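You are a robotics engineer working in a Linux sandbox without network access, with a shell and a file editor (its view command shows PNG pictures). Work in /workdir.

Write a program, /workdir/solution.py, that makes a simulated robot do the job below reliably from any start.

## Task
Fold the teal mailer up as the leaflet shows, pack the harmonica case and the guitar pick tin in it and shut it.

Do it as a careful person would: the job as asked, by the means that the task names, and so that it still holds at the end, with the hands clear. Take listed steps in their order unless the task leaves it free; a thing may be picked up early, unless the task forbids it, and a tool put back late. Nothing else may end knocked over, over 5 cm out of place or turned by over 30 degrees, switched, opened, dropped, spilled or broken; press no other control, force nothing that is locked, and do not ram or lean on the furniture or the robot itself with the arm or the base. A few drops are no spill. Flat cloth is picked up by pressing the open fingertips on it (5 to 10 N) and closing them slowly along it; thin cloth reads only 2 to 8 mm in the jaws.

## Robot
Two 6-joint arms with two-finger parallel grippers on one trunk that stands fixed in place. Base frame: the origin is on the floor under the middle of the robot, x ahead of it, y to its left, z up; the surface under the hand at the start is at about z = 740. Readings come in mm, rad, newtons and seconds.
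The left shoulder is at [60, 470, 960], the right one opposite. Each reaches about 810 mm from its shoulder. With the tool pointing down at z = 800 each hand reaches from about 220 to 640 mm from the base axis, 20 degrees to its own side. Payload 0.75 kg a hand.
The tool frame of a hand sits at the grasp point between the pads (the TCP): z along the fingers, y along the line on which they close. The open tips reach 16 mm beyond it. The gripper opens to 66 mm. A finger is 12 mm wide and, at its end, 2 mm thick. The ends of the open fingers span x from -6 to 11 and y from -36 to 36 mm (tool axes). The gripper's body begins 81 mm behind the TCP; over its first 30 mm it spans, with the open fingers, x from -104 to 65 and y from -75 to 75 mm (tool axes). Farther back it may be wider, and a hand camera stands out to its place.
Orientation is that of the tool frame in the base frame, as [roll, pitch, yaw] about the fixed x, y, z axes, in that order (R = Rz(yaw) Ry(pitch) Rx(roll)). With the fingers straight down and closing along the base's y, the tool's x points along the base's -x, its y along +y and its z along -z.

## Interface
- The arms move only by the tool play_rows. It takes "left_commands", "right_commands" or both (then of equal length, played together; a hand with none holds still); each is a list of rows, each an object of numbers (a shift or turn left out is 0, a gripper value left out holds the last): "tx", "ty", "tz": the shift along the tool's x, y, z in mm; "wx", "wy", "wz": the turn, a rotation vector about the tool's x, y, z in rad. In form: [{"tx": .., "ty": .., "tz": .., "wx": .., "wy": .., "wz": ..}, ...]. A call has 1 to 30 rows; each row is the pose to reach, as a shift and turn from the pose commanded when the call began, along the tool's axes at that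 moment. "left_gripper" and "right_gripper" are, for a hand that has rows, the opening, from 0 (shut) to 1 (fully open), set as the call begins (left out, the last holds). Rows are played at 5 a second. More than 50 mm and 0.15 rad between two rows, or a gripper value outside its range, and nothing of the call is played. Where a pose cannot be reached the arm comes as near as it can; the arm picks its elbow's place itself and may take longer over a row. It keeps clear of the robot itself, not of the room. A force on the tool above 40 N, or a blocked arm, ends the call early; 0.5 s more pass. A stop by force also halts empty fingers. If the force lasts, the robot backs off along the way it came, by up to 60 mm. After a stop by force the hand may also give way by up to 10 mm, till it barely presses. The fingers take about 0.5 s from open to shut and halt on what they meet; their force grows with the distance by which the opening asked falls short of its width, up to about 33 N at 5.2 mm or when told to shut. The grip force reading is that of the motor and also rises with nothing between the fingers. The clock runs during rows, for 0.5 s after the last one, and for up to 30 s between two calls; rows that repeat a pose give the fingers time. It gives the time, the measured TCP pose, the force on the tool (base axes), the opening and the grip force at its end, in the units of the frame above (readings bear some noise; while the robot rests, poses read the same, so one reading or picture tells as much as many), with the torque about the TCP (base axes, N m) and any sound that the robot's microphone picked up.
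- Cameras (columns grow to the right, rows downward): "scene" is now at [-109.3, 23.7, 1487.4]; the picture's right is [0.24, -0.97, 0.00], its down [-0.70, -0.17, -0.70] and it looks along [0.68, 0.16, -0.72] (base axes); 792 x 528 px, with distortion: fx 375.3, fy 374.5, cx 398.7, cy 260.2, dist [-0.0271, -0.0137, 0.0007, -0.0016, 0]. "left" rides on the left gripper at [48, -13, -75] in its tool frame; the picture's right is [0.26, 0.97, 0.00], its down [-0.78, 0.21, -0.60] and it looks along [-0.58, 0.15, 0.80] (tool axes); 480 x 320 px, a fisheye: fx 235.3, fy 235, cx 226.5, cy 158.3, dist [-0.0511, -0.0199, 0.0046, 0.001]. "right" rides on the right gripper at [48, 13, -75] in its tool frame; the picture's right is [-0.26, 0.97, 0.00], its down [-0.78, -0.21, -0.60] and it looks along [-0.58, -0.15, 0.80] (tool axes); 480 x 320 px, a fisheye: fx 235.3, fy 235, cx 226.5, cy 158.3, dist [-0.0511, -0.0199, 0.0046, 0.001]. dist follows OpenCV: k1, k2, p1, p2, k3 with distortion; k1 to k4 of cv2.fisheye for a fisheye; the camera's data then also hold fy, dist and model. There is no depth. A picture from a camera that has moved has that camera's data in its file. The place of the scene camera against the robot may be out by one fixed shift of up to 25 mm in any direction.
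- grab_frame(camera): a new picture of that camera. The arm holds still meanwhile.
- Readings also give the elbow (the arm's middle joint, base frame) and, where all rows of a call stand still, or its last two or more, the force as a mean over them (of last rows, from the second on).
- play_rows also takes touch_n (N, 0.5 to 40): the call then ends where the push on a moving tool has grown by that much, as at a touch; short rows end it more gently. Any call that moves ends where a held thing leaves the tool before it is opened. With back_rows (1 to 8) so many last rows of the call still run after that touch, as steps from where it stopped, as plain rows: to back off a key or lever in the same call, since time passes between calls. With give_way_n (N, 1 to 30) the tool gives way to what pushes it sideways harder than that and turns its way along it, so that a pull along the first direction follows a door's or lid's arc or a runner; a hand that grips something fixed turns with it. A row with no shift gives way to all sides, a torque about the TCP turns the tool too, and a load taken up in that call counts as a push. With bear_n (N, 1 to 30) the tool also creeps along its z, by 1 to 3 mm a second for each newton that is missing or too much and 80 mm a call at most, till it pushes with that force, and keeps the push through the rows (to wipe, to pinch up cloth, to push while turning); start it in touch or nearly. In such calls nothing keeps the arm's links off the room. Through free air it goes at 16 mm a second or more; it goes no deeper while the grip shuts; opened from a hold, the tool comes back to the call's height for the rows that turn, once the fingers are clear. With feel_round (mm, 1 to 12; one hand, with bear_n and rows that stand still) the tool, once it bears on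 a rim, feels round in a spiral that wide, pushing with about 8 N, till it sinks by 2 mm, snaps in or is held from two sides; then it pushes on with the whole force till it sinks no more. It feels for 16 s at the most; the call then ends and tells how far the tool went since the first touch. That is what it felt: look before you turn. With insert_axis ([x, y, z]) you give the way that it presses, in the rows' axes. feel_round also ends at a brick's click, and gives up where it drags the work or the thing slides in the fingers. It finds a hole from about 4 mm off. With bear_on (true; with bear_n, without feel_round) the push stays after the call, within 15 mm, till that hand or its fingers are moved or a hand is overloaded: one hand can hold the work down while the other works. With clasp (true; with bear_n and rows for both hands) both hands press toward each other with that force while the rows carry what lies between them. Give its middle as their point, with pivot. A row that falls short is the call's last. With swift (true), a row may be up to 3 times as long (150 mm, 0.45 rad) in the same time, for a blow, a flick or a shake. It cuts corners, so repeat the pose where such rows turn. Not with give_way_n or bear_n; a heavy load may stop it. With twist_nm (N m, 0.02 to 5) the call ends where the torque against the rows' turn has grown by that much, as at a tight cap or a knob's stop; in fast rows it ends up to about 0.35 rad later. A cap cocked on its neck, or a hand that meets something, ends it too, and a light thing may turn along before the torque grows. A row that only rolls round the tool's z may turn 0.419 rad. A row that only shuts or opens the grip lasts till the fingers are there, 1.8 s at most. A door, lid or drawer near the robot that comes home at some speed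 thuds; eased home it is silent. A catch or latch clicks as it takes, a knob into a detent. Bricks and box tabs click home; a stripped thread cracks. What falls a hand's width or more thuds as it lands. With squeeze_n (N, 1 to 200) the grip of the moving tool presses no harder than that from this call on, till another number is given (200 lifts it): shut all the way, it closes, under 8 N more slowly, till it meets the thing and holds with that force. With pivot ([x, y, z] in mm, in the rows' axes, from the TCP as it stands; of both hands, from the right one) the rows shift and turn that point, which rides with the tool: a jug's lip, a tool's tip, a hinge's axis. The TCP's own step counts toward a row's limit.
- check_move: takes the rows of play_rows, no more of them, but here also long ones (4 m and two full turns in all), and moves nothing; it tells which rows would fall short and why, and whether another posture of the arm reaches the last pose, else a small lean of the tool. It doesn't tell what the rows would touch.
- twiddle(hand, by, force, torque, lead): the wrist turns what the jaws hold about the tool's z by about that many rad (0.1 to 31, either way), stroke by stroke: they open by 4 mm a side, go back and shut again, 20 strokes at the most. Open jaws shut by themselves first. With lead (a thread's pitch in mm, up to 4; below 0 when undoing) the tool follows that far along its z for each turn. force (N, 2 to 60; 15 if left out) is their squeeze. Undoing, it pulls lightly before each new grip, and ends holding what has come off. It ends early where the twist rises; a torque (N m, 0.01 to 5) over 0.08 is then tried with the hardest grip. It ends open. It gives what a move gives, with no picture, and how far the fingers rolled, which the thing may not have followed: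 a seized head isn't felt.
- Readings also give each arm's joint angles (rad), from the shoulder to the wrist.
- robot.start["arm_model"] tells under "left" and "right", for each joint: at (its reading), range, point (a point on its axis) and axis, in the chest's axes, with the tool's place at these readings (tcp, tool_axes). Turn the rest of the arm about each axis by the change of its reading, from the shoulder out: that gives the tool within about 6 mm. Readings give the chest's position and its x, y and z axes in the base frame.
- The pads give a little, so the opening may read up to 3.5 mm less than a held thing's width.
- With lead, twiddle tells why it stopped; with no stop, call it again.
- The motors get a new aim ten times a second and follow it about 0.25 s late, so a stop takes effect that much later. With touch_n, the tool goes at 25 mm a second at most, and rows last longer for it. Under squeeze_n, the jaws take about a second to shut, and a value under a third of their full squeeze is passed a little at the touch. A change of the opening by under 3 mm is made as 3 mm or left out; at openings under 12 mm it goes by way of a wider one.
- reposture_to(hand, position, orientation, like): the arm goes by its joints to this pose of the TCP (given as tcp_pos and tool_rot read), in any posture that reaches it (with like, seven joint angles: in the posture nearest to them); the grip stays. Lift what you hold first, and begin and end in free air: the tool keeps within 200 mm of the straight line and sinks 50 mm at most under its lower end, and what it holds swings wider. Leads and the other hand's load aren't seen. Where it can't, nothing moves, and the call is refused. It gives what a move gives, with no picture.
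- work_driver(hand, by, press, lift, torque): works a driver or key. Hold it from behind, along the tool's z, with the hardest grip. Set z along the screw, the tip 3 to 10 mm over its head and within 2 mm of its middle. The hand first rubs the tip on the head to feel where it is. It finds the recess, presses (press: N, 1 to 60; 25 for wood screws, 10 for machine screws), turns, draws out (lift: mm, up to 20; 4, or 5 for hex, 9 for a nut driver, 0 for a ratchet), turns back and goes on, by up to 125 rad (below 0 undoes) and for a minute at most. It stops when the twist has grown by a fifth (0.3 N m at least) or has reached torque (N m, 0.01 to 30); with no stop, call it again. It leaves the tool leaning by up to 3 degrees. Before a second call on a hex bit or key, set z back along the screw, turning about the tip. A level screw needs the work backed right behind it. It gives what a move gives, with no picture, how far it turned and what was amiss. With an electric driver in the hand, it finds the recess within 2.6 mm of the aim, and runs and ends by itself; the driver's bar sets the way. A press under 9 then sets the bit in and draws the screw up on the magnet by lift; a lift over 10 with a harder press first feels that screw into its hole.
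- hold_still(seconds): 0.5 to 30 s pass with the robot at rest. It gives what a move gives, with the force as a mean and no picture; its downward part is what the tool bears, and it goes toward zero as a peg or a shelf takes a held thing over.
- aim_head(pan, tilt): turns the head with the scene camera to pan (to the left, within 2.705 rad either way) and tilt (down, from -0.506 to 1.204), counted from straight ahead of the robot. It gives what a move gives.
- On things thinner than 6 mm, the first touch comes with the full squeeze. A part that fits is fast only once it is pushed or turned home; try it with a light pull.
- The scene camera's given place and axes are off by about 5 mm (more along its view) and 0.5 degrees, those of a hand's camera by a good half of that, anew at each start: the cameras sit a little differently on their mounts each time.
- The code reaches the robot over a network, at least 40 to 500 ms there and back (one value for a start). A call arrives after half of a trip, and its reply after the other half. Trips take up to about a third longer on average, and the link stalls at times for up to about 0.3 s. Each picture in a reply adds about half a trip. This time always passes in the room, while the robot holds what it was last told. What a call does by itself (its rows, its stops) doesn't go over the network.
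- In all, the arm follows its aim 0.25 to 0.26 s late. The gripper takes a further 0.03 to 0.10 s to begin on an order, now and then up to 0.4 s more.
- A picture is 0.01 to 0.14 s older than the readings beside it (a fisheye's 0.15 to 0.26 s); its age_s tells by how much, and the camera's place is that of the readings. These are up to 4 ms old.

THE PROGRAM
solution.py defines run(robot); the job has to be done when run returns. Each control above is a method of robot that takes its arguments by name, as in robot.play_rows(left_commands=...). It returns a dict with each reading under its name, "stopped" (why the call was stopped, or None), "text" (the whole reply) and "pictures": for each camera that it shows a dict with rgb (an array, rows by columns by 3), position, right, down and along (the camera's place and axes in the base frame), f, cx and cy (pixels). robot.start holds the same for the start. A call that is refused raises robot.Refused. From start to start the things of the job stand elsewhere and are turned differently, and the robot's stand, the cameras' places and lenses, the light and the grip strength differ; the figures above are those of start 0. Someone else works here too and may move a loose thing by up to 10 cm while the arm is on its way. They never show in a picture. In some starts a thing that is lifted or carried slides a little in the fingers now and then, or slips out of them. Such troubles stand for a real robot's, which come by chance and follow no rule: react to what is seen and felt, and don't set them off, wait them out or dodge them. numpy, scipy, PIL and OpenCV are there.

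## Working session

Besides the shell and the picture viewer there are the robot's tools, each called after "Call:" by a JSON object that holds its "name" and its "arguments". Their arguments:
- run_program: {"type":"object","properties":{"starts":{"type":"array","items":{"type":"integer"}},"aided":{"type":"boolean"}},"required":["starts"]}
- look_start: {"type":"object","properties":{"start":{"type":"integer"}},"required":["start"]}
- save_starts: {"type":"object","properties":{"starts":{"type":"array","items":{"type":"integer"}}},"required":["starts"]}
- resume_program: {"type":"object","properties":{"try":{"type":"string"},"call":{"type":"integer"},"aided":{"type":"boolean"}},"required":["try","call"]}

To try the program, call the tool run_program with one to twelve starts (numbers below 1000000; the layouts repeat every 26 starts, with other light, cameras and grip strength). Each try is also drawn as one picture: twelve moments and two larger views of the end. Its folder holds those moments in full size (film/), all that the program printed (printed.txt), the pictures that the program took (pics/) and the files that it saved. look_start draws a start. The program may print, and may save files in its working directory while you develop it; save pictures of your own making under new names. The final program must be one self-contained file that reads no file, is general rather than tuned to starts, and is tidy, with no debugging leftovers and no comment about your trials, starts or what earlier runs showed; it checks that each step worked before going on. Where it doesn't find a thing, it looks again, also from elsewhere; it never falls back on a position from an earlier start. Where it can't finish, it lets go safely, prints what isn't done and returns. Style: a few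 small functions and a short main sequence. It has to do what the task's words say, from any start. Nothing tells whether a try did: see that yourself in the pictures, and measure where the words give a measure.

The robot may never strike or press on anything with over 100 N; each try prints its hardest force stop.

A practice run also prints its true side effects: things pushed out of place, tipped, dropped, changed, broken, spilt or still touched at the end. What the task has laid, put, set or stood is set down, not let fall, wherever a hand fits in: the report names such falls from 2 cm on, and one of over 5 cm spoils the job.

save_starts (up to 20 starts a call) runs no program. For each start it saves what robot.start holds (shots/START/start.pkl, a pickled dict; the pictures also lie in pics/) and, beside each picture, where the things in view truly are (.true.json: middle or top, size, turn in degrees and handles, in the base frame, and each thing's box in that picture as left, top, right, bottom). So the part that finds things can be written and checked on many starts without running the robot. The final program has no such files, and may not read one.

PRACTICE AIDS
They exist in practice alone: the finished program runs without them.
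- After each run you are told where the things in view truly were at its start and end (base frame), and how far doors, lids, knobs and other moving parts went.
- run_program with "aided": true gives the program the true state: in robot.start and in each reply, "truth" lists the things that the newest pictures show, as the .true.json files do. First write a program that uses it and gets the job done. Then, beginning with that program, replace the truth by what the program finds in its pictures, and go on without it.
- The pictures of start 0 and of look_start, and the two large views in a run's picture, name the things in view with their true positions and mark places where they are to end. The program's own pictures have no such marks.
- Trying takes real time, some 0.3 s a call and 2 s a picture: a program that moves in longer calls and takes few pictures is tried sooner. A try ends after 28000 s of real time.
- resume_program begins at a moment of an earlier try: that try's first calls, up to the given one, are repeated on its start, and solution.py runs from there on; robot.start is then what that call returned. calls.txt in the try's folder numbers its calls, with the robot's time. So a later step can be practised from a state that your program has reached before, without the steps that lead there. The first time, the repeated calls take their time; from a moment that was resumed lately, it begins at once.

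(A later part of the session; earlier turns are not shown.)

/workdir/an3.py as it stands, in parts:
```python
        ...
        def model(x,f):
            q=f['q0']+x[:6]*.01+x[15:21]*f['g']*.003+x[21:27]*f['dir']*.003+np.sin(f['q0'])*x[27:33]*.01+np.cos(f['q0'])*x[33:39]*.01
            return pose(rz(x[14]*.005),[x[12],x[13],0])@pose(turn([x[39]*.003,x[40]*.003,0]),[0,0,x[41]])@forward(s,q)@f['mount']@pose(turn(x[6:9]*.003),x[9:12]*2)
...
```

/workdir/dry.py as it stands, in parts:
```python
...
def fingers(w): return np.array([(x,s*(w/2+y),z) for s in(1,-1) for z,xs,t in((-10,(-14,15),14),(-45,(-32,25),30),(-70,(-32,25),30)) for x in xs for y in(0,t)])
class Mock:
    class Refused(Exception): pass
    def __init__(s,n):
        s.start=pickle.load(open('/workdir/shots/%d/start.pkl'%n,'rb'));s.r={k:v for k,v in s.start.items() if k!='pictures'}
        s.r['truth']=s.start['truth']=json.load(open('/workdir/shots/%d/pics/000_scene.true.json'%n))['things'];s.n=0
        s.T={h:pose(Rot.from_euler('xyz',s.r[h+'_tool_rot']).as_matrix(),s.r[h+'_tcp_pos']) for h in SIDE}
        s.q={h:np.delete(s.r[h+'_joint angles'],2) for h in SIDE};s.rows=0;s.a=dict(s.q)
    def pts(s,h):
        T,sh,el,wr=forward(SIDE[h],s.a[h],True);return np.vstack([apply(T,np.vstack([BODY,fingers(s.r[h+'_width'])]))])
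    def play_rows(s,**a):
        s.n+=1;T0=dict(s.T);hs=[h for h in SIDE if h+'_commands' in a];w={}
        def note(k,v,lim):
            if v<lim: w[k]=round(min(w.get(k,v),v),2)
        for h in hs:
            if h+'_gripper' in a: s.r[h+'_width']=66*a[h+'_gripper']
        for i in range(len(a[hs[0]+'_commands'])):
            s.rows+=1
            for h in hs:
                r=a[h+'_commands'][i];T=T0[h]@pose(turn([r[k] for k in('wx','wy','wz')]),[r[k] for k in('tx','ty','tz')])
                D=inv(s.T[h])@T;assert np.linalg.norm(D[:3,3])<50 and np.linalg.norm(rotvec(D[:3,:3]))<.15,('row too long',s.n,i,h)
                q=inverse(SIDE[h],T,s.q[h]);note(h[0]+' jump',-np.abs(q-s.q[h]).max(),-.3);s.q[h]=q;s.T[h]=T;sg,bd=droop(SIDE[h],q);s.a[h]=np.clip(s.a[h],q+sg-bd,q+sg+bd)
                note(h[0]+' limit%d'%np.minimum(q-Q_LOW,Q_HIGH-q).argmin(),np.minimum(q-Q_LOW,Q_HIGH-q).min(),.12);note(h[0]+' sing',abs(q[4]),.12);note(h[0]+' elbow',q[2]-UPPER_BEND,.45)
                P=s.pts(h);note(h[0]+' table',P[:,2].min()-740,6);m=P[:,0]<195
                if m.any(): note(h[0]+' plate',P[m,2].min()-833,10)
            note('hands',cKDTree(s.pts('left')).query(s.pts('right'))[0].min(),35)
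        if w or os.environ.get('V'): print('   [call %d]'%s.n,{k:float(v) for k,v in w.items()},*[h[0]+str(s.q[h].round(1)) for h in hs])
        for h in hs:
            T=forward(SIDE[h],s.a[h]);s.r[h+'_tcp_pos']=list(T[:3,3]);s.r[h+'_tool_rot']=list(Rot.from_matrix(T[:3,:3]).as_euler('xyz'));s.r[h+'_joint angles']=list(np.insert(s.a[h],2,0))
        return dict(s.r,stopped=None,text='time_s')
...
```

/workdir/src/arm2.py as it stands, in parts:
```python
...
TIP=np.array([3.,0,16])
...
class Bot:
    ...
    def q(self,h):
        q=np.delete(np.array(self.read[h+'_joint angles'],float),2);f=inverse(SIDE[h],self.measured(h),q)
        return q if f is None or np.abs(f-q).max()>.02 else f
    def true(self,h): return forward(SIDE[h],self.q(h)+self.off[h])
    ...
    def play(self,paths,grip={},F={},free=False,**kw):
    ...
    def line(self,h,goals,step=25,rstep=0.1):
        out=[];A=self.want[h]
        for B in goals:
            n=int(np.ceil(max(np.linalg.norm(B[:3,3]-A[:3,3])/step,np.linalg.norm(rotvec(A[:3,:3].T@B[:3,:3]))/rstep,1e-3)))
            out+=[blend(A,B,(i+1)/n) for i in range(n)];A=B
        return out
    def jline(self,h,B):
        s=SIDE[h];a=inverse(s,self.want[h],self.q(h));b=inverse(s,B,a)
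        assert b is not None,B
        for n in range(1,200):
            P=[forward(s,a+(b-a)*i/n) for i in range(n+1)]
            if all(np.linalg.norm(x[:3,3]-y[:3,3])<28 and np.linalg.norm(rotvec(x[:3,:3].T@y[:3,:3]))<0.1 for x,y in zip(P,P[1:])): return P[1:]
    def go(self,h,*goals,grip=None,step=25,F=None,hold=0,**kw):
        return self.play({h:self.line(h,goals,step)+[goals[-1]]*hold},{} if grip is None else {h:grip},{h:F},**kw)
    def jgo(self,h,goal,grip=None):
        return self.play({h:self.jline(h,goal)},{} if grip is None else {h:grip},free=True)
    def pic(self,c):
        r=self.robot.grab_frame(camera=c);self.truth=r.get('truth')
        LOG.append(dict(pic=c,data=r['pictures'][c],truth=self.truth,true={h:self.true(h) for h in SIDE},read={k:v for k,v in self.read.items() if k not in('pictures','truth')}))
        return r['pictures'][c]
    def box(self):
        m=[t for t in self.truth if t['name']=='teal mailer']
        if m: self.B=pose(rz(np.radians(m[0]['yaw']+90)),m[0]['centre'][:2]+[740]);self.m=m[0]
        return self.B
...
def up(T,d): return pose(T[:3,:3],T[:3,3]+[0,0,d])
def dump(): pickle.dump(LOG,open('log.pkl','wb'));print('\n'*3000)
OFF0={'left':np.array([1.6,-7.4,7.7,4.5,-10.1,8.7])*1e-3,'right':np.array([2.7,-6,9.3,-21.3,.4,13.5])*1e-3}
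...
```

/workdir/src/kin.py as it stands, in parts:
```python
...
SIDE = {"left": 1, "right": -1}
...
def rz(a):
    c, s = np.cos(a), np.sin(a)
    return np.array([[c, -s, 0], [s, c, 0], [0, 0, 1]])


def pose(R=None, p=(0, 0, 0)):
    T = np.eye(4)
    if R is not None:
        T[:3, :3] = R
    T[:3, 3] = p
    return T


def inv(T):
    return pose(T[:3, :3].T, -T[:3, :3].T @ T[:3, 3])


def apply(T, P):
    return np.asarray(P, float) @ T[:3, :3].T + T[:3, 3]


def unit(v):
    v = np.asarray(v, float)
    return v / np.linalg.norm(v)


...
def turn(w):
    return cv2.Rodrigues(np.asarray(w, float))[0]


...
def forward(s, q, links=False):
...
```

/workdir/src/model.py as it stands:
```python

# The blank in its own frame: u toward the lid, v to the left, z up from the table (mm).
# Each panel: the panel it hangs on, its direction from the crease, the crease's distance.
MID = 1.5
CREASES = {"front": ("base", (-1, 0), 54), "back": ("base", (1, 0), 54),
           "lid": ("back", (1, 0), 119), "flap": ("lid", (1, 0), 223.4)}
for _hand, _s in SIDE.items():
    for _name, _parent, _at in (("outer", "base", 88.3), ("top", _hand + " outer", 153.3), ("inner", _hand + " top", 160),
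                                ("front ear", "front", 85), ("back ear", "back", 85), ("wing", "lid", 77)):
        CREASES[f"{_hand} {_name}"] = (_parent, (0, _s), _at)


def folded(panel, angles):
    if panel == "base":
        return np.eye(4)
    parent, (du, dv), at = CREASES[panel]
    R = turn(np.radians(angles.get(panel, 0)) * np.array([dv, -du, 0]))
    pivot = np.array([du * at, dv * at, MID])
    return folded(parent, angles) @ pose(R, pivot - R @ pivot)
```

View /workdir/v/leaf.png

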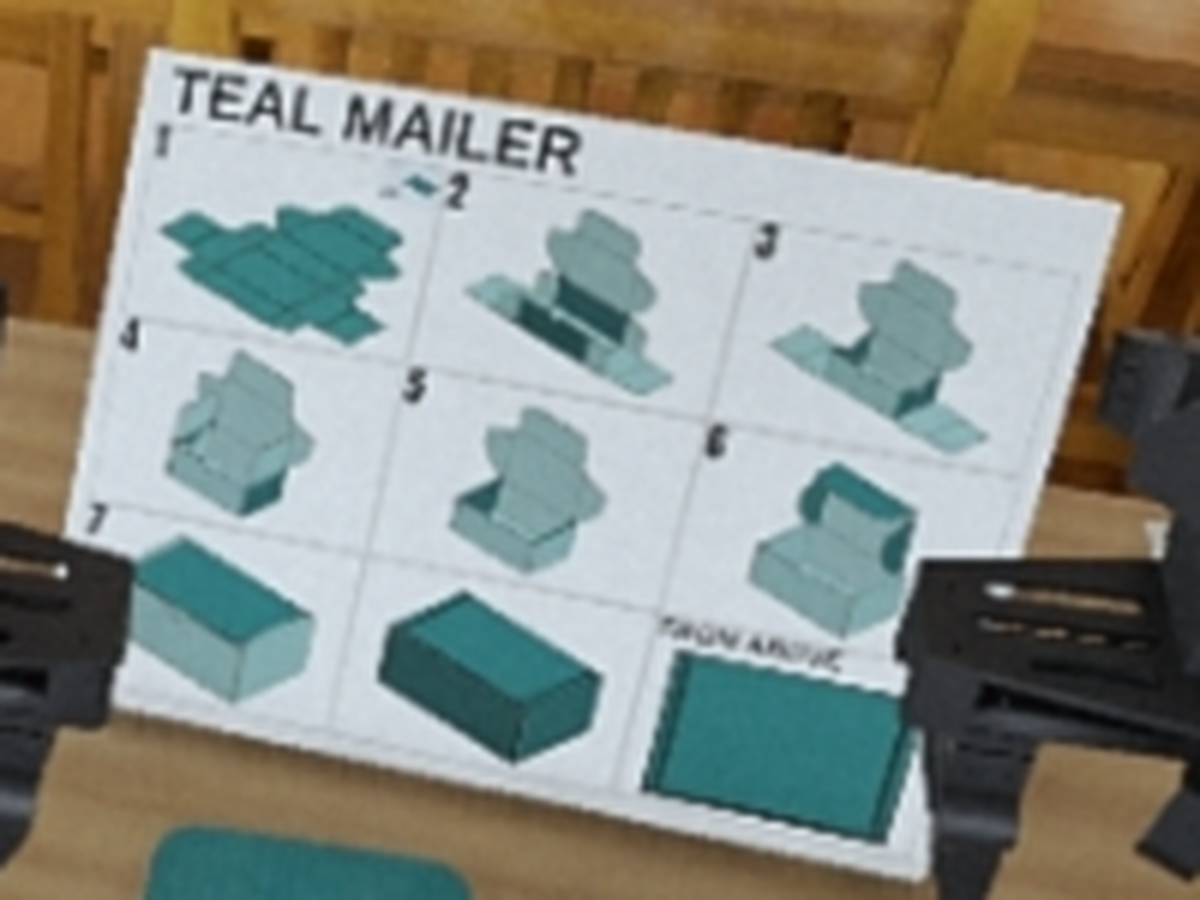

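View /workdir/v/blank.png

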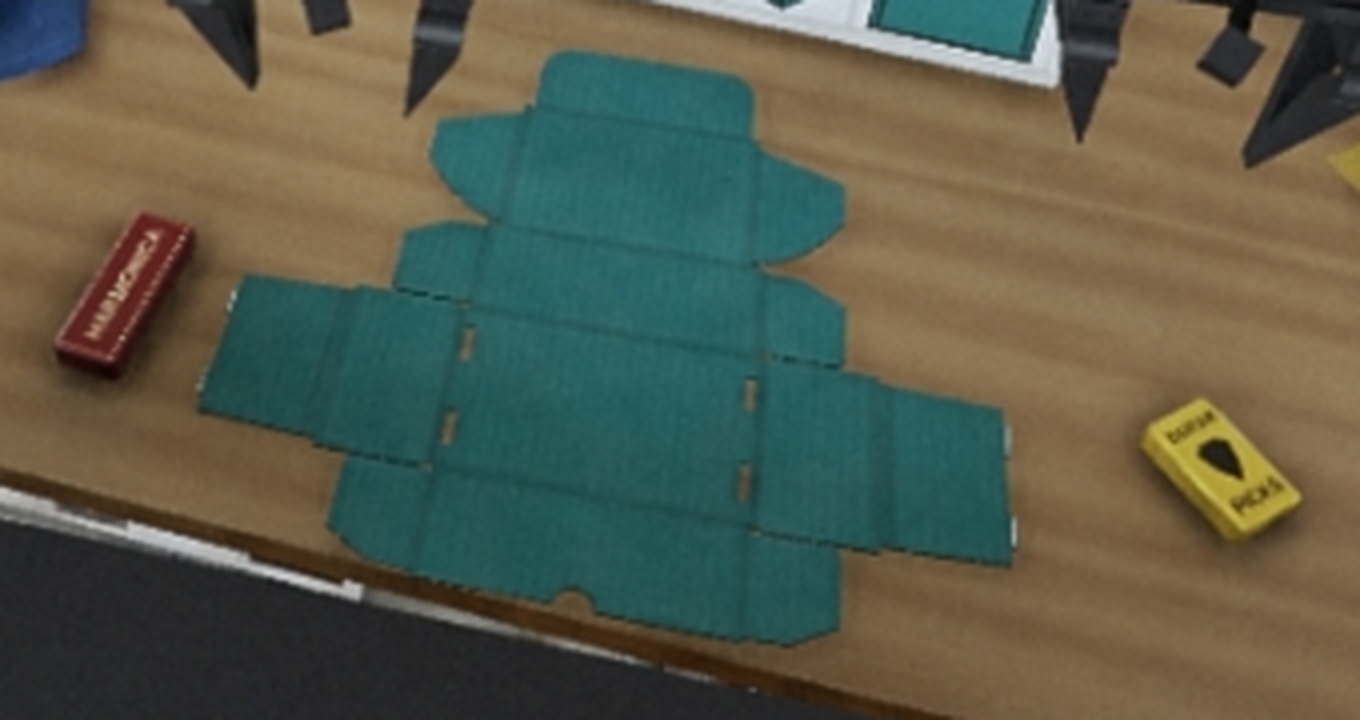

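```bash
cd /workdir
cat > exp/lib2.py <<'E'
Z=np.array([0,0,1.]);DOWN=np.diag([-1.,1,-1]);rad=np.radians;OTHER={'left':'right','right':'left'}
def tool(lu=0,lv=0,spin=0): return turn(rad([-lv,lu,0]))@rz(rad(spin))@DOWN
def at(b,h,p,R,y=0):
    M=np.diag([1,SIDE[h],1,1]);return b.B@M@pose(R,np.array(p,float)-R@(TIP+[0,y,0]))@M
def tip(b,h,y=0): return apply(inv(b.B)@b.true(h),TIP+[0,SIDE[h]*y,0])*[1,SIDE[h],1]
def vec(b,h,F): return b.B[:3,:3]@(np.array(F,float)*[1,SIDE[h],1])
def own(h,panel,a):
    M=np.diag([1,SIDE[h],1,1]);return M@folded(panel,a)@M
def relax(b,h):
    b.want[h]=b.true(h);b.at[h]=b.q(h)+b.off[h];return b.want[h]
def shift(T,d): return pose(T[:3,:3],T[:3,3]+d)
def ang(b,**k):
    b.robot.ang=dict(getattr(b.robot,'ang',{}),**{n.replace('_',' '):v for n,v in k.items()})
def hold(b,h,u,v,R,F=18,high=90):
    b.jgo(h,at(b,h,[u,v,high],R),grip=0);b.go(h,at(b,h,[u,v,12],R),free=True);b.go(h,at(b,h,[u,v,2],R),step=5)
    b.go(h,relax(b,h),F=[0,0,-F],hold=2)
def release(b,h,d=90):
    b.go(h,b.want[h],F=[0,0,0],hold=1);b.go(h,b.want[h]@pose(None,[0,0,-d]),free=True)
def flick(b,h,panel,p,path,R,y,N=4.5,high=45):
    e=np.zeros(3);p=np.r_[p,0.]
    T=lambda out,z,a={}:at(b,h,apply(own(h,panel,a),p+[0,out,z])+e,R,y)
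    b.jgo(h,T(4,high),grip=1);b.go(h,T(4,10),free=True);b.go(h,T(4,-.7),step=4)
    relax(b,h);e=(tip(b,h,y)-p)*[1,0,1];push=lambda a:vec(b,h,own(h,panel,a)[:3,:3]@[0,-N,0])
    b.go(h,T(0,0),F=push({})+[0,0,-1],hold=2);relax(b,h);e=tip(b,h,y)-p
    b.robot.ang=dict(getattr(b.robot,'ang',{}),**path[-1])
    b.play({h:[T(0,0,a) for a in path]},F={h:[push(a) for a in path]});show(b,'flick e %s'%e,h,y)
    b.go(h,T(15,.5,path[-1]),F=[0,0,0])
def show(b,tag,h=None,y=0):
    B=b.B;b.show(tag,h,TIP+[0,SIDE[h or 'left']*y,0]);b.B=B
def look(b,tag='',c='scene'): b.pic(c);b.box();show(b,tag)
def angle(b,key): return ([t['now'] for t in b.truth if t['name']=='teal mailer '+key]+[-99])[0]
def flat(x,y,a): return pose(rz(a),[x,y,740])
def xya(B): return np.array([B[0,3],B[1,3],np.arctan2(B[1,0],B[0,0])])
def drag(b,goal,where=(0,125),down=5,mu=.45):
    B=b.box();P={h:np.array([where[0],s*where[1],3.]) for h,s in SIDE.items()}
    O={h:np.diag([1,s,1,1])@pose(tool(-6,15,-37),-tool(-6,15,-37)@TIP)@np.diag([1,s,1,1]) for h,s in SIDE.items()}
    T=lambda h,B,dz=0:shift(O[h],apply(B,P[h])+[0,0,dz])
    b.play({h:b.jline(h,T(h,B,40)) for h in SIDE},{h:0 for h in SIDE},free=True)
    b.play({h:b.line(h,[T(h,B,9)]) for h in SIDE},free=True);b.play({h:b.line(h,[T(h,B,-1)],4) for h in SIDE})
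    for h in SIDE: P[h]=apply(inv(B),apply(relax(b,h),TIP))
    now=xya(B);goal=np.array(goal,float);aim=goal.copy()
    for it in range(4):
        n=int(max(np.linalg.norm(apply(flat(*aim),P[h])-apply(flat(*now),P[h])) for h in SIDE)/10)+1
        path=[flat(*(now+(aim-now)*k/n)) for k in range(n+1)]
        F={h:[np.r_[mu*(down+3)*unit(apply(c,P[h])-apply(a,P[h]))[:2],-down] for a,c in zip(path,path[1:])] for h in SIDE}
        b.play({h:[T(h,c) for c in path] for h in SIDE},F={h:[[0,0,-down]]+F[h] for h in SIDE})
        l,r=[apply(relax(b,h),TIP) for h in SIDE];d=P['left']-P['right'];a=np.arctan2((l-r)[1],(l-r)[0])-np.arctan2(d[1],d[0])
        now=np.r_[((l+r)/2-rz(a)@(P['left']+P['right'])/2)[:2],a]
        if (np.abs(now-goal)<[4,4,.02]).all(): break
    b.robot.moved=flat(*now)
    b.play({h:[b.want[h]]*2 for h in SIDE},F={h:[0,0,0] for h in SIDE});b.play({h:b.line(h,[up(b.want[h],50)]) for h in SIDE},free=True)
class Proxy:
    def __init__(s,r): s.r=r;s.ang={};r.proxy=s if type(r).__name__=='Mock' else None
    def __getattr__(s,k): return getattr(s.r,k)
E
sed -i 's/def __init__(s,r): s.r=r;s.ang={};r.proxy=s if type(r).__name__==.Mock. else None/def __init__(s,r):\n        s.r=r;s.ang={}\n        if type(r).__name__=="Mock": r.proxy=s/' exp/lib2.py
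python3 - <<'E'
s=open('/workdir/dry.py').read()
s=s.replace("class Mock:",'''exec(open('/workdir/src/model.py').read())
import cv2
def rect(u0,u1,v0,v1): return [(u0,v0),(u1,v0),(u1,v1),(u0,v1)]
POLY={'base':rect(-54,54,-88,88),'front':rect(-118,-54,-85,85),'back':rect(54,119,-85,85),'lid':rect(119,223.4,-77,77),'flap':rect(223.4,282,-72,72)}
for _h,_s in SIDE.items():
    ear=[(57.5,85),(57.5,134),(101.5,134),(115.3,110),(116.5,85)]
    for n,p in (('outer',rect(-55.5,55.5,88.3,153.3)),('top',rect(-52,52,153.3,160)),('inner',rect(-51,51,160,225)),('back ear',ear),('front ear',[(-u,v) for u,v in ear]),('wing',[(123,77),(124.5,86),(141,112),(166,132),(199.5,132),(218,77)])): POLY[_h+' '+n]=[(u,v*_s) for u,v in p]
def sdist(poly,P):
    A=np.array(poly,float);E=np.roll(A,-1,0)-A;N=np.c_[E[:,1],-E[:,0]];N/=np.linalg.norm(N,axis=1)[:,None];N*=np.sign(((A-A.mean(0))*N).sum(1))[:,None]
    d=((P[:,None,:2]-A)*N).sum(2).max(1);z=np.abs(P[:,2]-1.5)-1.5
    return np.where((d>0)&(z>0),np.hypot(d,z),np.maximum(d,z))
def dense(x,y,z,d=4): return np.stack(np.meshgrid(*[np.linspace(*r,int(abs(r[1]-r[0])/d)+2) for r in(x,y,z)]),-1).reshape(-1,3)
def parts(h,w):
    s=SIDE[h];o={'rail':dense((-27,18),(-75,75),(-78,-97)),'d405':dense((-104,-35),(-22,22),(-96,-132),5),'cam':dense((25,60),(-s*28,s*2),(-73,-90)),'body':dense((-30,30),(-30,30),(-100,-230),7)}
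    for f in(1,-1):
        P=[]
        for z in np.arange(6,-71,-3.):
            P.append(dense((np.interp(-z,[-16,45],[-3,-32]),np.interp(-z,[-16,45],[9,25])),(f*w/2,f*(w/2+np.interp(-z,[-16,45],[2,30]))),(z,z),4)[::2])
        o['f+' if f==s else 'f-']=np.vstack(P)
    return o
class Mock:
    proxy=None;last={}
    def panels(s,h,t,w):
        if s.proxy is None: return
        A=s.proxy.ang;a={k:s.last.get(k,0)*(1-t)+v*t for k,v in A.items()};T=inv(s.B())@forward(SIDE[h],s.a[h]);key=(h,round(s.r[h+'_width']))
        if key not in s.cache: s.cache[key]=parts(*key)
        for n,poly in POLY.items():
            M=inv(folded(n,a))@T
            for k,P in s.cache[key].items():
                if sdist(poly,apply(M,P.mean(0)[None]))[0]>100: continue
                d=sdist(poly,apply(M,P)).min();name='%s %s/%s'%(h[0],k,n.replace('left','l').replace('right','r'))
                if d<(0 if k[0]=='f' else 5): w.setdefault(name,[]).append((round(d),round(t,1)))
    cache={}
    def B(s):
        m=[t for t in s.r['truth'] if t['name']=='teal mailer'][0]
        if s.proxy is not None and 'moved' in s.proxy.__dict__:
            B=s.proxy.__dict__.pop('moved');m['centre']=[B[0,3],B[1,3],741];m['yaw']=np.degrees(np.arctan2(B[1,0],B[0,0]))-90
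        return pose(rz(np.radians(m['yaw']+90)),list(m['centre'][:2])+[740])''')
s=s.replace("s.n+=1;T0=dict(s.T);hs","pw={};s.n+=1;T0=dict(s.T);hs")
s=s.replace("            note('hands'","            for h in SIDE: s.panels(h,(i+1)/len(a[hs[0]+'_commands']),pw)\n            note('hands'")
s=s.replace("        if w or os.environ","        if s.proxy: s.last=dict(s.proxy.ang)\n        if pw: print('   [call %d] {\\'hit\\''%s.n,'; '.join('%s %d @%.1f-%.1f'%(k,min(v)[0],v[0][1],v[-1][1]) for k,v in pw.items()))\n        if w or os.environ")
open('/workdir/dry.py','w').write(s)
E
cat > dr <<'E'
#!/bin/bash
cd /workdir; ./mk src/kin.py src/model.py src/arm2.py exp/lib2.py $LIB "$1"; python3 dry.py $2 2>&1 | cut -c1-220 | grep -E "call.*\{'|Err|ok|line"
E
cat > exp/e13.py <<'E'
def lift_wall(b,h,wall,top):
    d=1 if wall=='back' else -1;ear='%s %s ear'%(h,wall);spin=0 if d>0 else 180;y=33*d
    flick(b,h,ear,(88*d,134),[{ear:a,wall:min(a,12)/4} for a in (4,10,18,27,36,44)],tool(0,10,spin),y);ang(b,**{ear:17,wall:0});show(b,'ear')
    def W(a,u,v,z,lean,rise=0):
        M=own(h,wall,{wall:a});return at(b,h,apply(M,[u*d,v,z]),M[:3,:3]@rz(rad(-rise*d))@tool(0,lean,spin),y)
    b.go(h,W(0,92,145,20,40),W(0,92,140,5,42),free=True);ang(b,**{ear:28,wall:5});b.go(h,W(0,96,120,5,55),W(5,102,90,1,64),step=8);show(b,'under',h,y)
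    G=lambda a:W(a,np.interp(a,[5,30],[102,108]),np.interp(a,[5,20],[90,76]),0,np.interp(a,[5,40],[64,84]),np.interp(a,[20,80],[0,22]))
    ang(b,**{ear:10,wall:40});b.go(h,*[G(a) for a in range(10,41,5)]);show(b,'40',h,y)
    ang(b,**{wall:top});b.go(h,*[G(a) for a in range(45,top+1,5)]);show(b,'top',h,y)
    return G
def run(robot):
  try:
    b=Bot(Proxy(robot),OFF0);h='left';b.box()
    hold(b,'right',0,15,tool(-22,20,-30));look(b,'held')
    G=lift_wall(b,h,'back',85);look(b)
    def P(bk,l,v=70,u=172):
        M=own(h,'lid',{'back':bk,'lid':l});return at(b,h,apply(M,[u,v,1.5]),M[:3,:3]@tool(0,90,0))
    ang(b,back=60);b.go(h,G(70),G(60),P(62,0,90,140),P(62,0));show(b,'straddle',h);b.pic(h)
    b.go(h,*[P(62,0)]*5,grip=0,squeeze_n=25);show(b,'pinch',h)
    for a in ((80,-10),(95,-25),(105,-45),(114,-62)):
        ang(b,back=a[0],lid=a[1]);b.go(h,P(*a),step=6);look(b,str(a));show(b,'',h)
    ang(b,back=87,lid=-35);b.go(h,P(87,-35),step=6);b.go(h,*[b.want[h]]*4,grip=1);look(b,'open')
    b.go(h,b.want[h]@pose(None,[0,0,-80]));look(b,'end')
  finally: dump()
E
time ./dr exp/e13.py
```

```text
   [call 6] {'hit' r f-/base -1 @0.3-1.0; r f+/base -1 @0.3-1.0
   [call 6] {'r table': -5.04} r[ 1.1  0.8  1.6 -0.5  0.3  0.9]
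   [call 8] {'hit' r f-/base -1 @0.1-1.0; r f+/base -1 @0.1-1.0
   [call 9] {'hit' r f-/base -1 @0.5-1.0; r f+/base -1 @0.5-1.0
   [call 10] {'hit' r f-/base -1 @0.3-1.0; r f+/base -1 @0.3-1.0
   [call 11] {'hit' r f-/base -1 @0.3-1.0; r f+/base -1 @0.3-1.0
   [call 12] {'hit' r f-/base -1 @0.2-1.0; r f+/base -1 @0.2-1.0
   [call 12] {'hands': 22.4} l[0.8 0.7 1.3 0.2 1.  0.7]
   [call 13] {'hit' r f-/base -1 @1.0-1.0; r f+/base -1 @1.0-1.0
   [call 14] {'hit' r f-/base -1 @0.1-1.0; r f+/base -1 @0.1-1.0
   [call 15] {'hit' r f-/base -1 @0.1-1.0; r f+/base -1 @0.1-1.0
   [call 15] {'l table': 1.67} l[ 0.4  0.8  1.7  1.7  0.9 -1. ]
   [call 16] {'hit' r f-/base -1 @0.1-1.0; r f+/base -1 @0.1-1.0; l f+/l back ear -1 @0.2-1.0; l f+/back 0 @0.4-1.0
   [call 16] {'l table': -0.53} l[ 0.4  0.9  1.7  1.9  1.3 -1.8]
   [call 17] {'hit' l f+/back -1 @0.1-1.0; l f+/l back ear -1 @0.1-1.0; r f-/base -1 @0.1-1.0; r f+/base -1 @0.1-1.0; l f+/l wing -1 @0.2-1.0
   [call 19] {'hit' l f+/l wing -1 @0.1-0.1; r f-/base -1 @0.1-1.0; r f+/base -1 @0.1-1.0
   [call 21] {'hit' l f+/l wing -1 @0.2-1.0; r f-/base -1 @0.2-1.0; r f+/base -1 @0.2-1.0
   [call 22] {'hit' l f+/l wing -1 @0.2-1.0; r f-/base -1 @0.2-1.0; r f+/base -1 @0.2-1.0; l f-/l wing -1 @0.4-1.0
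   [call 24] {'hit' l f+/l wing -1 @0.3-1.0; l f-/l wing -1 @0.3-1.0; r f-/base -1 @0.3-1.0; r f+/base -1 @0.3-1.0
   [call 26] {'hit' l f+/l wing -1 @0.5-1.0; l f-/l wing -1 @0.5-1.0; r f-/base -1 @0.5-1.0; r f+/base -1 @0.5-1.0
   [call 28] {'hit' l f+/l wing -1 @0.5-1.0; l f-/l wing -1 @0.5-1.0; r f-/base -1 @0.5-1.0; r f+/base -1 @0.5-1.0
   [call 30] {'hit' l f+/l wing -1 @0.2-1.0; l f-/l wing -1 @0.2-1.0; r f-/base -1 @0.2-1.0; r f+/base -1 @0.2-1.0
   [call 31] {'hit' r f-/base -1 @0.2-1.0; r f+/base -1 @0.2-1.0
   [call 33] {'hit' r f-/base -1 @0.2-1.0; r f+/base -1 @0.2-1.0
ok 34 calls 123 rows
real	0m4.129s
user	0m4.160s
sys	0m0.067s
```

```bash
cd /workdir && sed -i "s/if d<(0 if k\[0\]=='f' else 5):/if d<(0 if k[0]=='f' else 5) and not(n=='base' and k[0]=='f'):/" dry.py && sed -i 's/W(5,102,90,1,64)/W(5,102,90,1,60)/; s/np.interp(a,\[5,40\],\[64,84\])/np.interp(a,[5,40],[58,84])/' exp/e13.py && ./dr exp/e13.py | grep -v hit
```

```text
   [call 6] {'r table': -5.04} r[ 1.1  0.8  1.6 -0.5  0.3  0.9]
   [call 12] {'hands': 22.4} l[0.8 0.7 1.3 0.2 1.  0.7]
   [call 15] {'l table': 3.84} l[ 0.5  0.8  1.7  1.7  0.9 -1. ]
   [call 16] {'l table': 3.29} l[ 0.4  0.9  1.7  1.9  1.3 -1.8]
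ok 34 calls 122 rows
```

Call:
{"name": "run_program", "arguments": {"starts": [0], "aided": true}}

```text
start 0: the program ran to its end; ended at 52 s after 34 calls; force stops 0; side effects: parcel is still touched; picture: runs/023_start0/film.png
truly, at the start (base frame, mm): teal mailer middle [358.0, 16.0, 741.0], turned -89.0 degrees; harmonica case middle [367.0, 301.0, 751.0], turned -97.0 degrees; teal mailer inside top [362.0, 16.0, 743.0], turned -89.0 degrees; guitar pick tin middle [395.0, -320.0, 749.0], turned -50.0 degrees; teal mailer right inner wall middle [362.0, -176.0, 741.0], turned to 0.0 degrees (shut 90.0, open 0.0); teal mailer right wall top middle [361.0, -141.0, 741.0], turned to 0.0 degrees (shut 90.0, open 0.0); teal mailer left wall top middle [355.0, 173.0, 741.0], turned to 0.0 degrees (shut 90.0, open 0.0); teal mailer left outer wall middle [356.0, 137.0, 741.0], turned to -0.0 degrees (shut 90.0, open 0.0); teal mailer left front ear middle [271.0, 123.0, 741.0], turned to -0.0 degrees (shut 90.0, open 0.0); teal mailer left inner wall middle [354.0, 208.0, 741.0], turned to 0.0 degrees (shut 90.0, open 0.0); teal mailer right outer wall middle [361.0, -105.0, 741.0], turned to -0.0 degrees (shut 90.0, open 0.0); teal mailer right back ear middle [445.0, -91.0, 741.0], turned to 0.0 degrees (shut 90.0, open 0.0); teal mailer left back ear middle [441.0, 127.0, 741.0], turned to 0.0 degrees (shut 90.0, open 0.0); teal mailer right front ear middle [275.0, -94.0, 741.0], turned to -0.0 degrees (shut 90.0, open 0.0); teal mailer front wall middle [272.0, 14.0, 741.0], turned to 0.0 degrees (shut 90.0, open 0.0); teal mailer back wall middle [445.0, 18.0, 741.0], turned to -0.0 degrees (shut 90.0, open 0.0)
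truly, at the end (base frame, mm): teal mailer middle [362.0, 17.0, 741.0], turned -92.0 degrees; harmonica case middle [367.0, 301.0, 751.0], turned -97.0 degrees; teal mailer inside top [366.0, 17.0, 743.0], turned -92.0 degrees; guitar pick tin middle [395.0, -320.0, 749.0], turned -50.0 degrees; teal mailer front wall middle [276.0, 20.0, 742.0], turned to 0.0 degrees (shut 90.0, open 0.0); teal mailer back wall middle [449.0, 14.0, 741.0], turned to 0.0 degrees (shut 90.0, open 0.0); teal mailer right outer wall middle [358.0, -104.0, 742.0], turned to 0.0 degrees (shut 90.0, open 0.0); teal mailer left back ear middle [451.0, 123.0, 742.0], turned to 0.0 degrees (shut 90.0, open 0.0); teal mailer right front ear middle [274.0, -89.0, 742.0], turned to 0.0 degrees (shut 90.0, open 0.0); teal mailer right back ear middle [444.0, -94.0, 742.0], turned to 0.0 degrees (shut 90.0, open 0.0); teal mailer left outer wall middle [366.0, 138.0, 742.0], turned to 0.0 degrees (shut 90.0, open 0.0); teal mailer left wall top middle [367.0, 174.0, 742.0], turned to -0.0 degrees (shut 90.0, open 0.0); teal mailer left inner wall middle [368.0, 209.0, 742.0], turned to -0.0 degrees (shut 90.0, open 0.0); teal mailer right wall top middle [357.0, -140.0, 742.0], turned to -0.0 degrees (shut 90.0, open 0.0); teal mailer left lid wing middle [537.0, 113.0, 742.0], turned to 0.0 degrees (shut 90.0, open 0.0); teal mailer left front ear middle [280.0, 129.0, 742.0], turned to 0.0 degrees (shut 90.0, open 0.0)
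truly, parts that move: teal mailer right inner wall turns from 90 (shut) to 0 (open) degrees: 0 at the start, 0 to 0 on the way, -0 at the end; teal mailer right wall top turns from 90 (shut) to 0 (open) degrees: 0 at the start, 0 to 0 on the way, -0 at the end; teal mailer left wall top turns from 90 (shut) to 0 (open) degrees: 0 at the start, 0 to 0 on the way, -0 at the end; teal mailer left outer wall turns from 90 (shut) to 0 (open) degrees: -0 at the start, -0 to -0 on the way, 0 at the end; teal mailer left front ear turns from 90 (shut) to 0 (open) degrees: -0 at the start, -0 to -0 on the way, 0 at the end; teal mailer left inner wall turns from 90 (shut) to 0 (open) degrees: 0 at the start, 0 to 0 on the way, -0 at the end; teal mailer right outer wall turns from 90 (shut) to 0 (open) degrees: -0 at the start, -0 to -0 on the way, 0 at the end; teal mailer right back ear turns from 90 (shut) to 0 (open) degrees: 0 at the start, 0 to 0 on the way, 0 at the end
```

```bash
cd /workdir && ./last 6
```

```text
/workdir/runs/023_start0
held  | 360 19 741 y1 t0 
flick e [-1.6  0.5  1.1] tip [ 76.4 113.9  34.2] err [-8.2 -7.9 -3.1] F [ 0.8 -0.5 -2.6] w 65.9 | 360 19 741 y1 t0 
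ear  | 360 19 741 y1 t0 
under tip [101.3 104.5   6.3] err [6.3 7.4 1.1] F [-1.5  2.7  3.3] w 65.9 | 362 17 741 y-2 t0 
40 tip [88.5 83.  33. ] err [-1.7  0.1 -2.1] F [-2.4  1.4  2. ] w 65.9 | 362 17 741 y-2 t0 
top tip [53.3 79.  54. ] err [-0.8 -2.  -1.2] F [ 3.  -1.2 -3.3] w 65.9 | 362 17 741 y-2 t0 
  | 362 17 741 y-2 t0 
straddle tip [107.6  69.7 103.9] err [-1.8 -0.3 -1.7] F [-0.4  0.7 -3.6] w 65.9 | 362 17 741 y-2 t0 
pinch tip [110.3  68.8 106.4] err [ 0.9 -1.2  0.7] F [-1.   0.1 -2.1] w 0.0 | 362 17 741 y-2 t0 
(80, -10)  | 362 17 741 y-2 t0 
 tip [ 82.2  69.1 114.6] err [-1.2 -0.9 -0.8] F [ 3.8 -1.6 -4.4] w 0.0 | 362 17 741 y-2 t0 
(95, -25)  | 362 17 741 y-2 t0 
 tip [ 66.3  69.2 114.5] err [-0.1 -0.8 -1.6] F [ 3.5 -2.  -4.1] w 0.0 | 362 17 741 y-2 t0 
(105, -45)  | 362 17 741 y-2 t0 
 tip [ 62.1  70.  108.9] err [-1.6  0.  -1.3] F [1.3 0.5 1.3] w 0.0 | 362 17 741 y-2 t0 
(114, -62)  | 362 17 741 y-2 t0 
 tip [ 59.2  69.9 101.4] err [-1.  -0.1 -1.3] F [ 0.4 -1.2  2. ] w 0.0 | 362 17 741 y-2 t0 
open  | 362 17 741 y-2 t0 
end  | 362 17 741 y-2 t0 
```

```bash
cd /workdir && cat exp/e8.py | head -40; grep -v '^$' runs/016_start0/printed.txt | cut -c1-170 | head -30; grep -v '^$' runs/022_start0/printed.txt | cut -c1-170 | tail -20
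```

```text
def run(robot):
  try:
    b=Bot(robot,OFF0);B=b.box();R=B[:3,:3]
    hold(b,'right',20,45)
    flick(b,'left','left wing',(183,132.2),(0,1),[{'back':.7*t,'lid':.3*t,'left wing':min(27,9+2*t)} for t in (2,6,12,19,26,33,40)],N=3,carry=lambda a:folded('lid',a)[:3,:3],tag='wing');b.pic('left');b.show('')
    A=np.array([3,33,16.]);B=b.box()
    def W(v,z,t,th=0,s=0,u=183):
        M=folded('back',{'back':min(th,95)})[:3,:3]
        return B@hand(M@[-sind(t)*sind(s),-sind(t)*cosd(s),-cosd(t)],M@[cosd(t)*sind(s),cosd(t)*cosd(s),-sind(t)],apply(folded('back',{'back':th}),[u,v,z]),A)
    b.go('left',W(145,25,52),free=True);b.go('left',W(140,3,52),step=8,free=True);b.go('left',W(125,3,52),step=8);b.show(' under','left',A)
    b.go('left',W(120,16,60),W(100,22,70),step=6);b.show(' under','left',A);b.pic('scene');b.pic('left')
    G=lambda th:W(np.interp(th,[10,30],[100,88]),np.interp(th,[10,40],[0,-2]),np.interp(th,[10,30,110],[72,85,90]),th,np.interp(th,[20,90],[0,60]),np.interp(th,[20,70],[183,160]))
    at=10
    for top in (30,60,90,100,110,120):
        b.go('left',*[G(a) for a in np.arange(at,top+1,5)]);b.show(' top %d'%top,'left',A)
        if top in (60,110): b.pic('scene')
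        at=max(10,top-40)
        b.go('left',*[G(a) for a in np.arange(top,at-1,-5)]);b.show('   rel')
    b.pic('scene');b.show('end')
  finally: dump()
ear low tip [-80.9 138.6   0.3] err [-0.9  2.1  1.3] F [-3.5  8.4 14.7] w 65.9 | 359 17 741 y1 t0 
   in tip [-80.8 135.    0.2] err [-0.8  1.   0.7] F [-2.9 10.7  7.2] w 65.9 | 359 17 741 y1 t0 
   up tip [-81.2 120.7  35.9] err [-1.2  3.4 -2.5] F [-0.4  4.9  0.9] w 65.9 | 359 17 741 y1 t0 lfe 45
   off  | 359 17 741 y1 t0 lfe 18
side u low tip [-51.5 205.8   0.6] err [0.3 0.8 1.6] F [-1.4  1.7 12.2] w 65.9 | 359 17 741 y1 t0 lfe 18
   in tip [-49.2 205.1   0.4] err [0.1 0.1 0.9] F [-8.1  3.3  8.7] w 65.9 | 359 17 741 y1 t0 lfe 18
   up tip [-40.3 190.5  69.3] err [9.  6.  1.7] F [ 0.2  0.2 -2.4] w 65.9 | 359 17 741 y1 t0 lfe 18 liw 1 lwt 1
   off  | 359 17 741 y1 t0 lfe 18 liw 1 lwt 1
G low tip [128.5  93.5   1.2] err [ 1.7 -2.6  2.2] F [-1.   0.5  1.3] w 65.9 | 359 17 741 y1 t0 
   in tip [126.1  95.3   0.9] err [-0.2 -1.9  1.4] F [-6.8  3.4  2. ] w 65.9 | 360 17 741 y0 t0 
   up tip [107.6  92.2  60.5] err [ 2.5 -4.7  6.7] F [ 3.6 -3.4 -1.7] w 65.9 | 360 17 741 y0 t0 llw 1 lwt 1
   off  | 360 17 741 y0 t0 llw 1 lwt 1
  File "<frozen runpy>", line 203, in _run_module_as_main
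  File "<frozen runpy>", line 88, in _run_code
  File "solution.py", line 291, in run
    test(b,'left','left wing','left lid wing',(183,132.2),(0,1),18,N,tilt,down,rows,N0,first=first);first=False
    ~~~~^^^^^^^^^^^^^^^^^^^^^^^^^^^^^^^^^^^^^^^^^^^^^^^^^^^^^^^^^^^^^^^^^^^^^^^^^^^^^^^^^^^^^^^^^^^
  File "solution.py", line 273, in test
    b.go(h,T(4,10),free=True);b.go(h,T(4,-.7),step=4)
    ~~~~^^^^^^^^^^^^^^^^^^^^^
  File "solution.py", line 202, in go
    return self.play({h:self.line(h,goals,step)+[goals[-1]]*hold},{} if grip is None else {h:grip},{h:F},**kw)
           ~~~~~~~~~^^^^^^^^^^^^^^^^^^^^^^^^^^^^^^^^^^^^^^^^^^^^^^^^^^^^^^^^^^^^^^^^^^^^^^^^^^^^^^^^^^^^^^^^^^
  File "solution.py", line 162, in play
    paths={h:self.comp(h,list(p)+[p[-1]]*(n-len(p)),F.get(h)) for h,p in paths.items()}
             ~~~~~~~~~^^^^^^^^^^^^^^^^^^^^^^^^^^^^^^^^^^^^^^^
  File "solution.py", line 153, in comp
    assert q is not None and (q>Q_LOW).all() and (q<Q_HIGH).all(),(h,T[:3,3],q)
           ^^^^^^^^^^^^^^^^^^^^^^^^^^^^^^^^^^^^^^^^^^^^^^^^^^^^^^
AssertionError: ('left', array([532.3,  84. , 768.3]), array([0.7, 1.3, 0.4, 0.1, 1.4, 0.5]))
```

```bash
cd /workdir && cat > exp/e14.py <<'E'
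def test(b,h,N,lean,down,path,first):
    ear='left back ear';p=np.array([88,134,0.]);e=np.zeros(3);y=33;R=tool(0,lean,0);b.box()
    T=lambda out,z,a=0:at(b,h,apply(own(h,ear,{ear:a}),p+[0,out,z])+e,R,y)
    if first: b.jgo(h,T(4,45),grip=1)
    b.go(h,T(4,10),free=True);b.go(h,T(4,-1.5),step=4);t0=tip(b,h,y);f0=b.read[h+'_contact_force'][2]
    relax(b,h);e=(t0-p)*[1,0,1];push=lambda a:vec(b,h,own(h,ear,{ear:a})[:3,:3]@[0,-N,0])
    b.go(h,T(0,0),F=push(0)+[0,0,-down],hold=2);relax(b,h);t1=tip(b,h,y);e=t1-p;f=b.read[h+'_contact_force']
    b.play({h:[T(0,0,a) for a in path]},F={h:[push(a) for a in path]});t2=tip(b,h,y)-apply(inv(b.B)@b.want[h],TIP+[0,33,0]);a1=angle(b,ear)
    b.go(h,T(12,.5,path[-1]),F=[0,0,0])
    print('N',N,'lean',lean,'down',down,'rows',len(path),t0[1:],f0,t1[1:],f,t2,'ang %.1f'%a1,b.m['centre'][:2],b.m['yaw'])
def run(robot):
  try:
    b=Bot(Proxy(robot),OFF0);h='left';b.box()
    hold(b,'right',10,15,tool(-22,25,-30));look(b,'held');first=True
    for N in (4.5,7,9):
      for down in (1,5):
        for path in ((4,10,20),(.3,1,2,4,7,12,20)):
          for lean in (3,12):
            test(b,h,N,lean,down,path,first);first=False
  finally: dump()
E
./dr exp/e14.py | grep -v hit | tail -3
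```

```text
   [call 126] {'hands': 34.63} l[0.7 0.8 1.4 0.2 0.8 0.5]
   [call 127] {'hands': 3.76} l[0.8 0.7 1.4 0.2 0.8 0.6]
ok 128 calls 366 rows
```

Call:
{"name": "run_program", "arguments": {"starts": [0], "aided": true}}

```text
start 0: the program ran to its end; ended at 177 s after 128 calls; force stops 0; side effects: parcel is still touched; picture: runs/024_start0/film.png
truly, at the start (base frame, mm): teal mailer middle [358.0, 16.0, 741.0], turned -89.0 degrees; harmonica case middle [367.0, 301.0, 751.0], turned -97.0 degrees; teal mailer inside top [362.0, 16.0, 743.0], turned -89.0 degrees; guitar pick tin middle [395.0, -320.0, 749.0], turned -50.0 degrees; teal mailer right inner wall middle [362.0, -176.0, 741.0], turned to 0.0 degrees (shut 90.0, open 0.0); teal mailer right wall top middle [361.0, -141.0, 741.0], turned to 0.0 degrees (shut 90.0, open 0.0); teal mailer left wall top middle [355.0, 173.0, 741.0], turned to 0.0 degrees (shut 90.0, open 0.0); teal mailer left outer wall middle [356.0, 137.0, 741.0], turned to -0.0 degrees (shut 90.0, open 0.0); teal mailer left front ear middle [271.0, 123.0, 741.0], turned to -0.0 degrees (shut 90.0, open 0.0); teal mailer left inner wall middle [354.0, 208.0, 741.0], turned to 0.0 degrees (shut 90.0, open 0.0); teal mailer right outer wall middle [361.0, -105.0, 741.0], turned to -0.0 degrees (shut 90.0, open 0.0); teal mailer right back ear middle [445.0, -91.0, 741.0], turned to 0.0 degrees (shut 90.0, open 0.0); teal mailer left back ear middle [441.0, 127.0, 741.0], turned to 0.0 degrees (shut 90.0, open 0.0); teal mailer right front ear middle [275.0, -94.0, 741.0], turned to -0.0 degrees (shut 90.0, open 0.0); teal mailer front wall middle [272.0, 14.0, 741.0], turned to 0.0 degrees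 (shut 90.0, open 0.0); teal mailer back wall middle [445.0, 18.0, 741.0], turned to -0.0 degrees (shut 90.0, open 0.0)
truly, at the end (base frame, mm): teal mailer middle [360.0, 19.0, 741.0], turned -89.0 degrees; harmonica case middle [367.0, 301.0, 751.0], turned -97.0 degrees; teal mailer inside top [364.0, 19.0, 743.0], turned -89.0 degrees; guitar pick tin middle [395.0, -320.0, 749.0], turned -50.0 degrees; teal mailer left back ear middle [443.0, 120.0, 760.0], turned to 50.6 degrees (shut 90.0, open 0.0); teal mailer back wall middle [446.0, 20.0, 741.0], turned to -0.0 degrees (shut 90.0, open 0.0); teal mailer left outer wall middle [358.0, 140.0, 742.0], turned to 0.7 degrees (shut 90.0, open 0.0); teal mailer front wall middle [274.0, 18.0, 742.0], turned to 0.0 degrees (shut 90.0, open 0.0); teal mailer left wall top middle [357.0, 176.0, 742.0], turned to -0.0 degrees (shut 90.0, open 0.0); teal mailer right outer wall middle [362.0, -102.0, 742.0], turned to 0.0 degrees (shut 90.0, open 0.0); teal mailer left lid wing middle [529.0, 123.0, 742.0], turned to 0.0 degrees (shut 90.0, open 0.0); teal mailer right back ear middle [447.0, -88.0, 742.0], turned to 0.0 degrees (shut 90.0, open 0.0); teal mailer right front ear middle [276.0, -91.0, 742.0], turned to 0.0 degrees (shut 90.0, open 0.0); teal mailer left inner wall middle [356.0, 211.0, 743.0], turned to -0.0 degrees (shut 90.0, open 0.0); teal mailer right wall top middle [362.0, -138.0, 742.0], turned to -0.0 degrees (shut 90.0, open 0.0); teal mailer lid middle [531.0, 22.0, 742.0], turned to 0.0 degrees (shut 90.0, open 0.0)
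truly, parts that move: teal mailer right inner wall turns from 90 (shut) to 0 (open) degrees: 0 at the start, 0 to 0 on the way, -0 at the end; teal mailer right wall top turns from 90 (shut) to 0 (open) degrees: 0 at the start, 0 to 0 on the way, -0 at the end; teal mailer left wall top turns from 90 (shut) to 0 (open) degrees: 0 at the start, 0 to 0 on the way, -0 at the end; teal mailer left outer wall turns from 90 (shut) to 0 (open) degrees: -0 at the start, -0 to 0.7 on the way, 0.7 at the end; teal mailer left front ear turns from 90 (shut) to 0 (open) degrees: -0 at the start, -0 to -0 on the way, 0 at the end; teal mailer left inner wall turns from 90 (shut) to 0 (open) degrees: 0 at the start, 0 to 0 on the way, -0 at the end; teal mailer right outer wall turns from 90 (shut) to 0 (open) degrees: -0 at the start, -0 to -0 on the way, 0 at the end; teal mailer right back ear turns from 90 (shut) to 0 (open) degrees: 0 at the start, 0 to 0 on the way, 0 at the end
```

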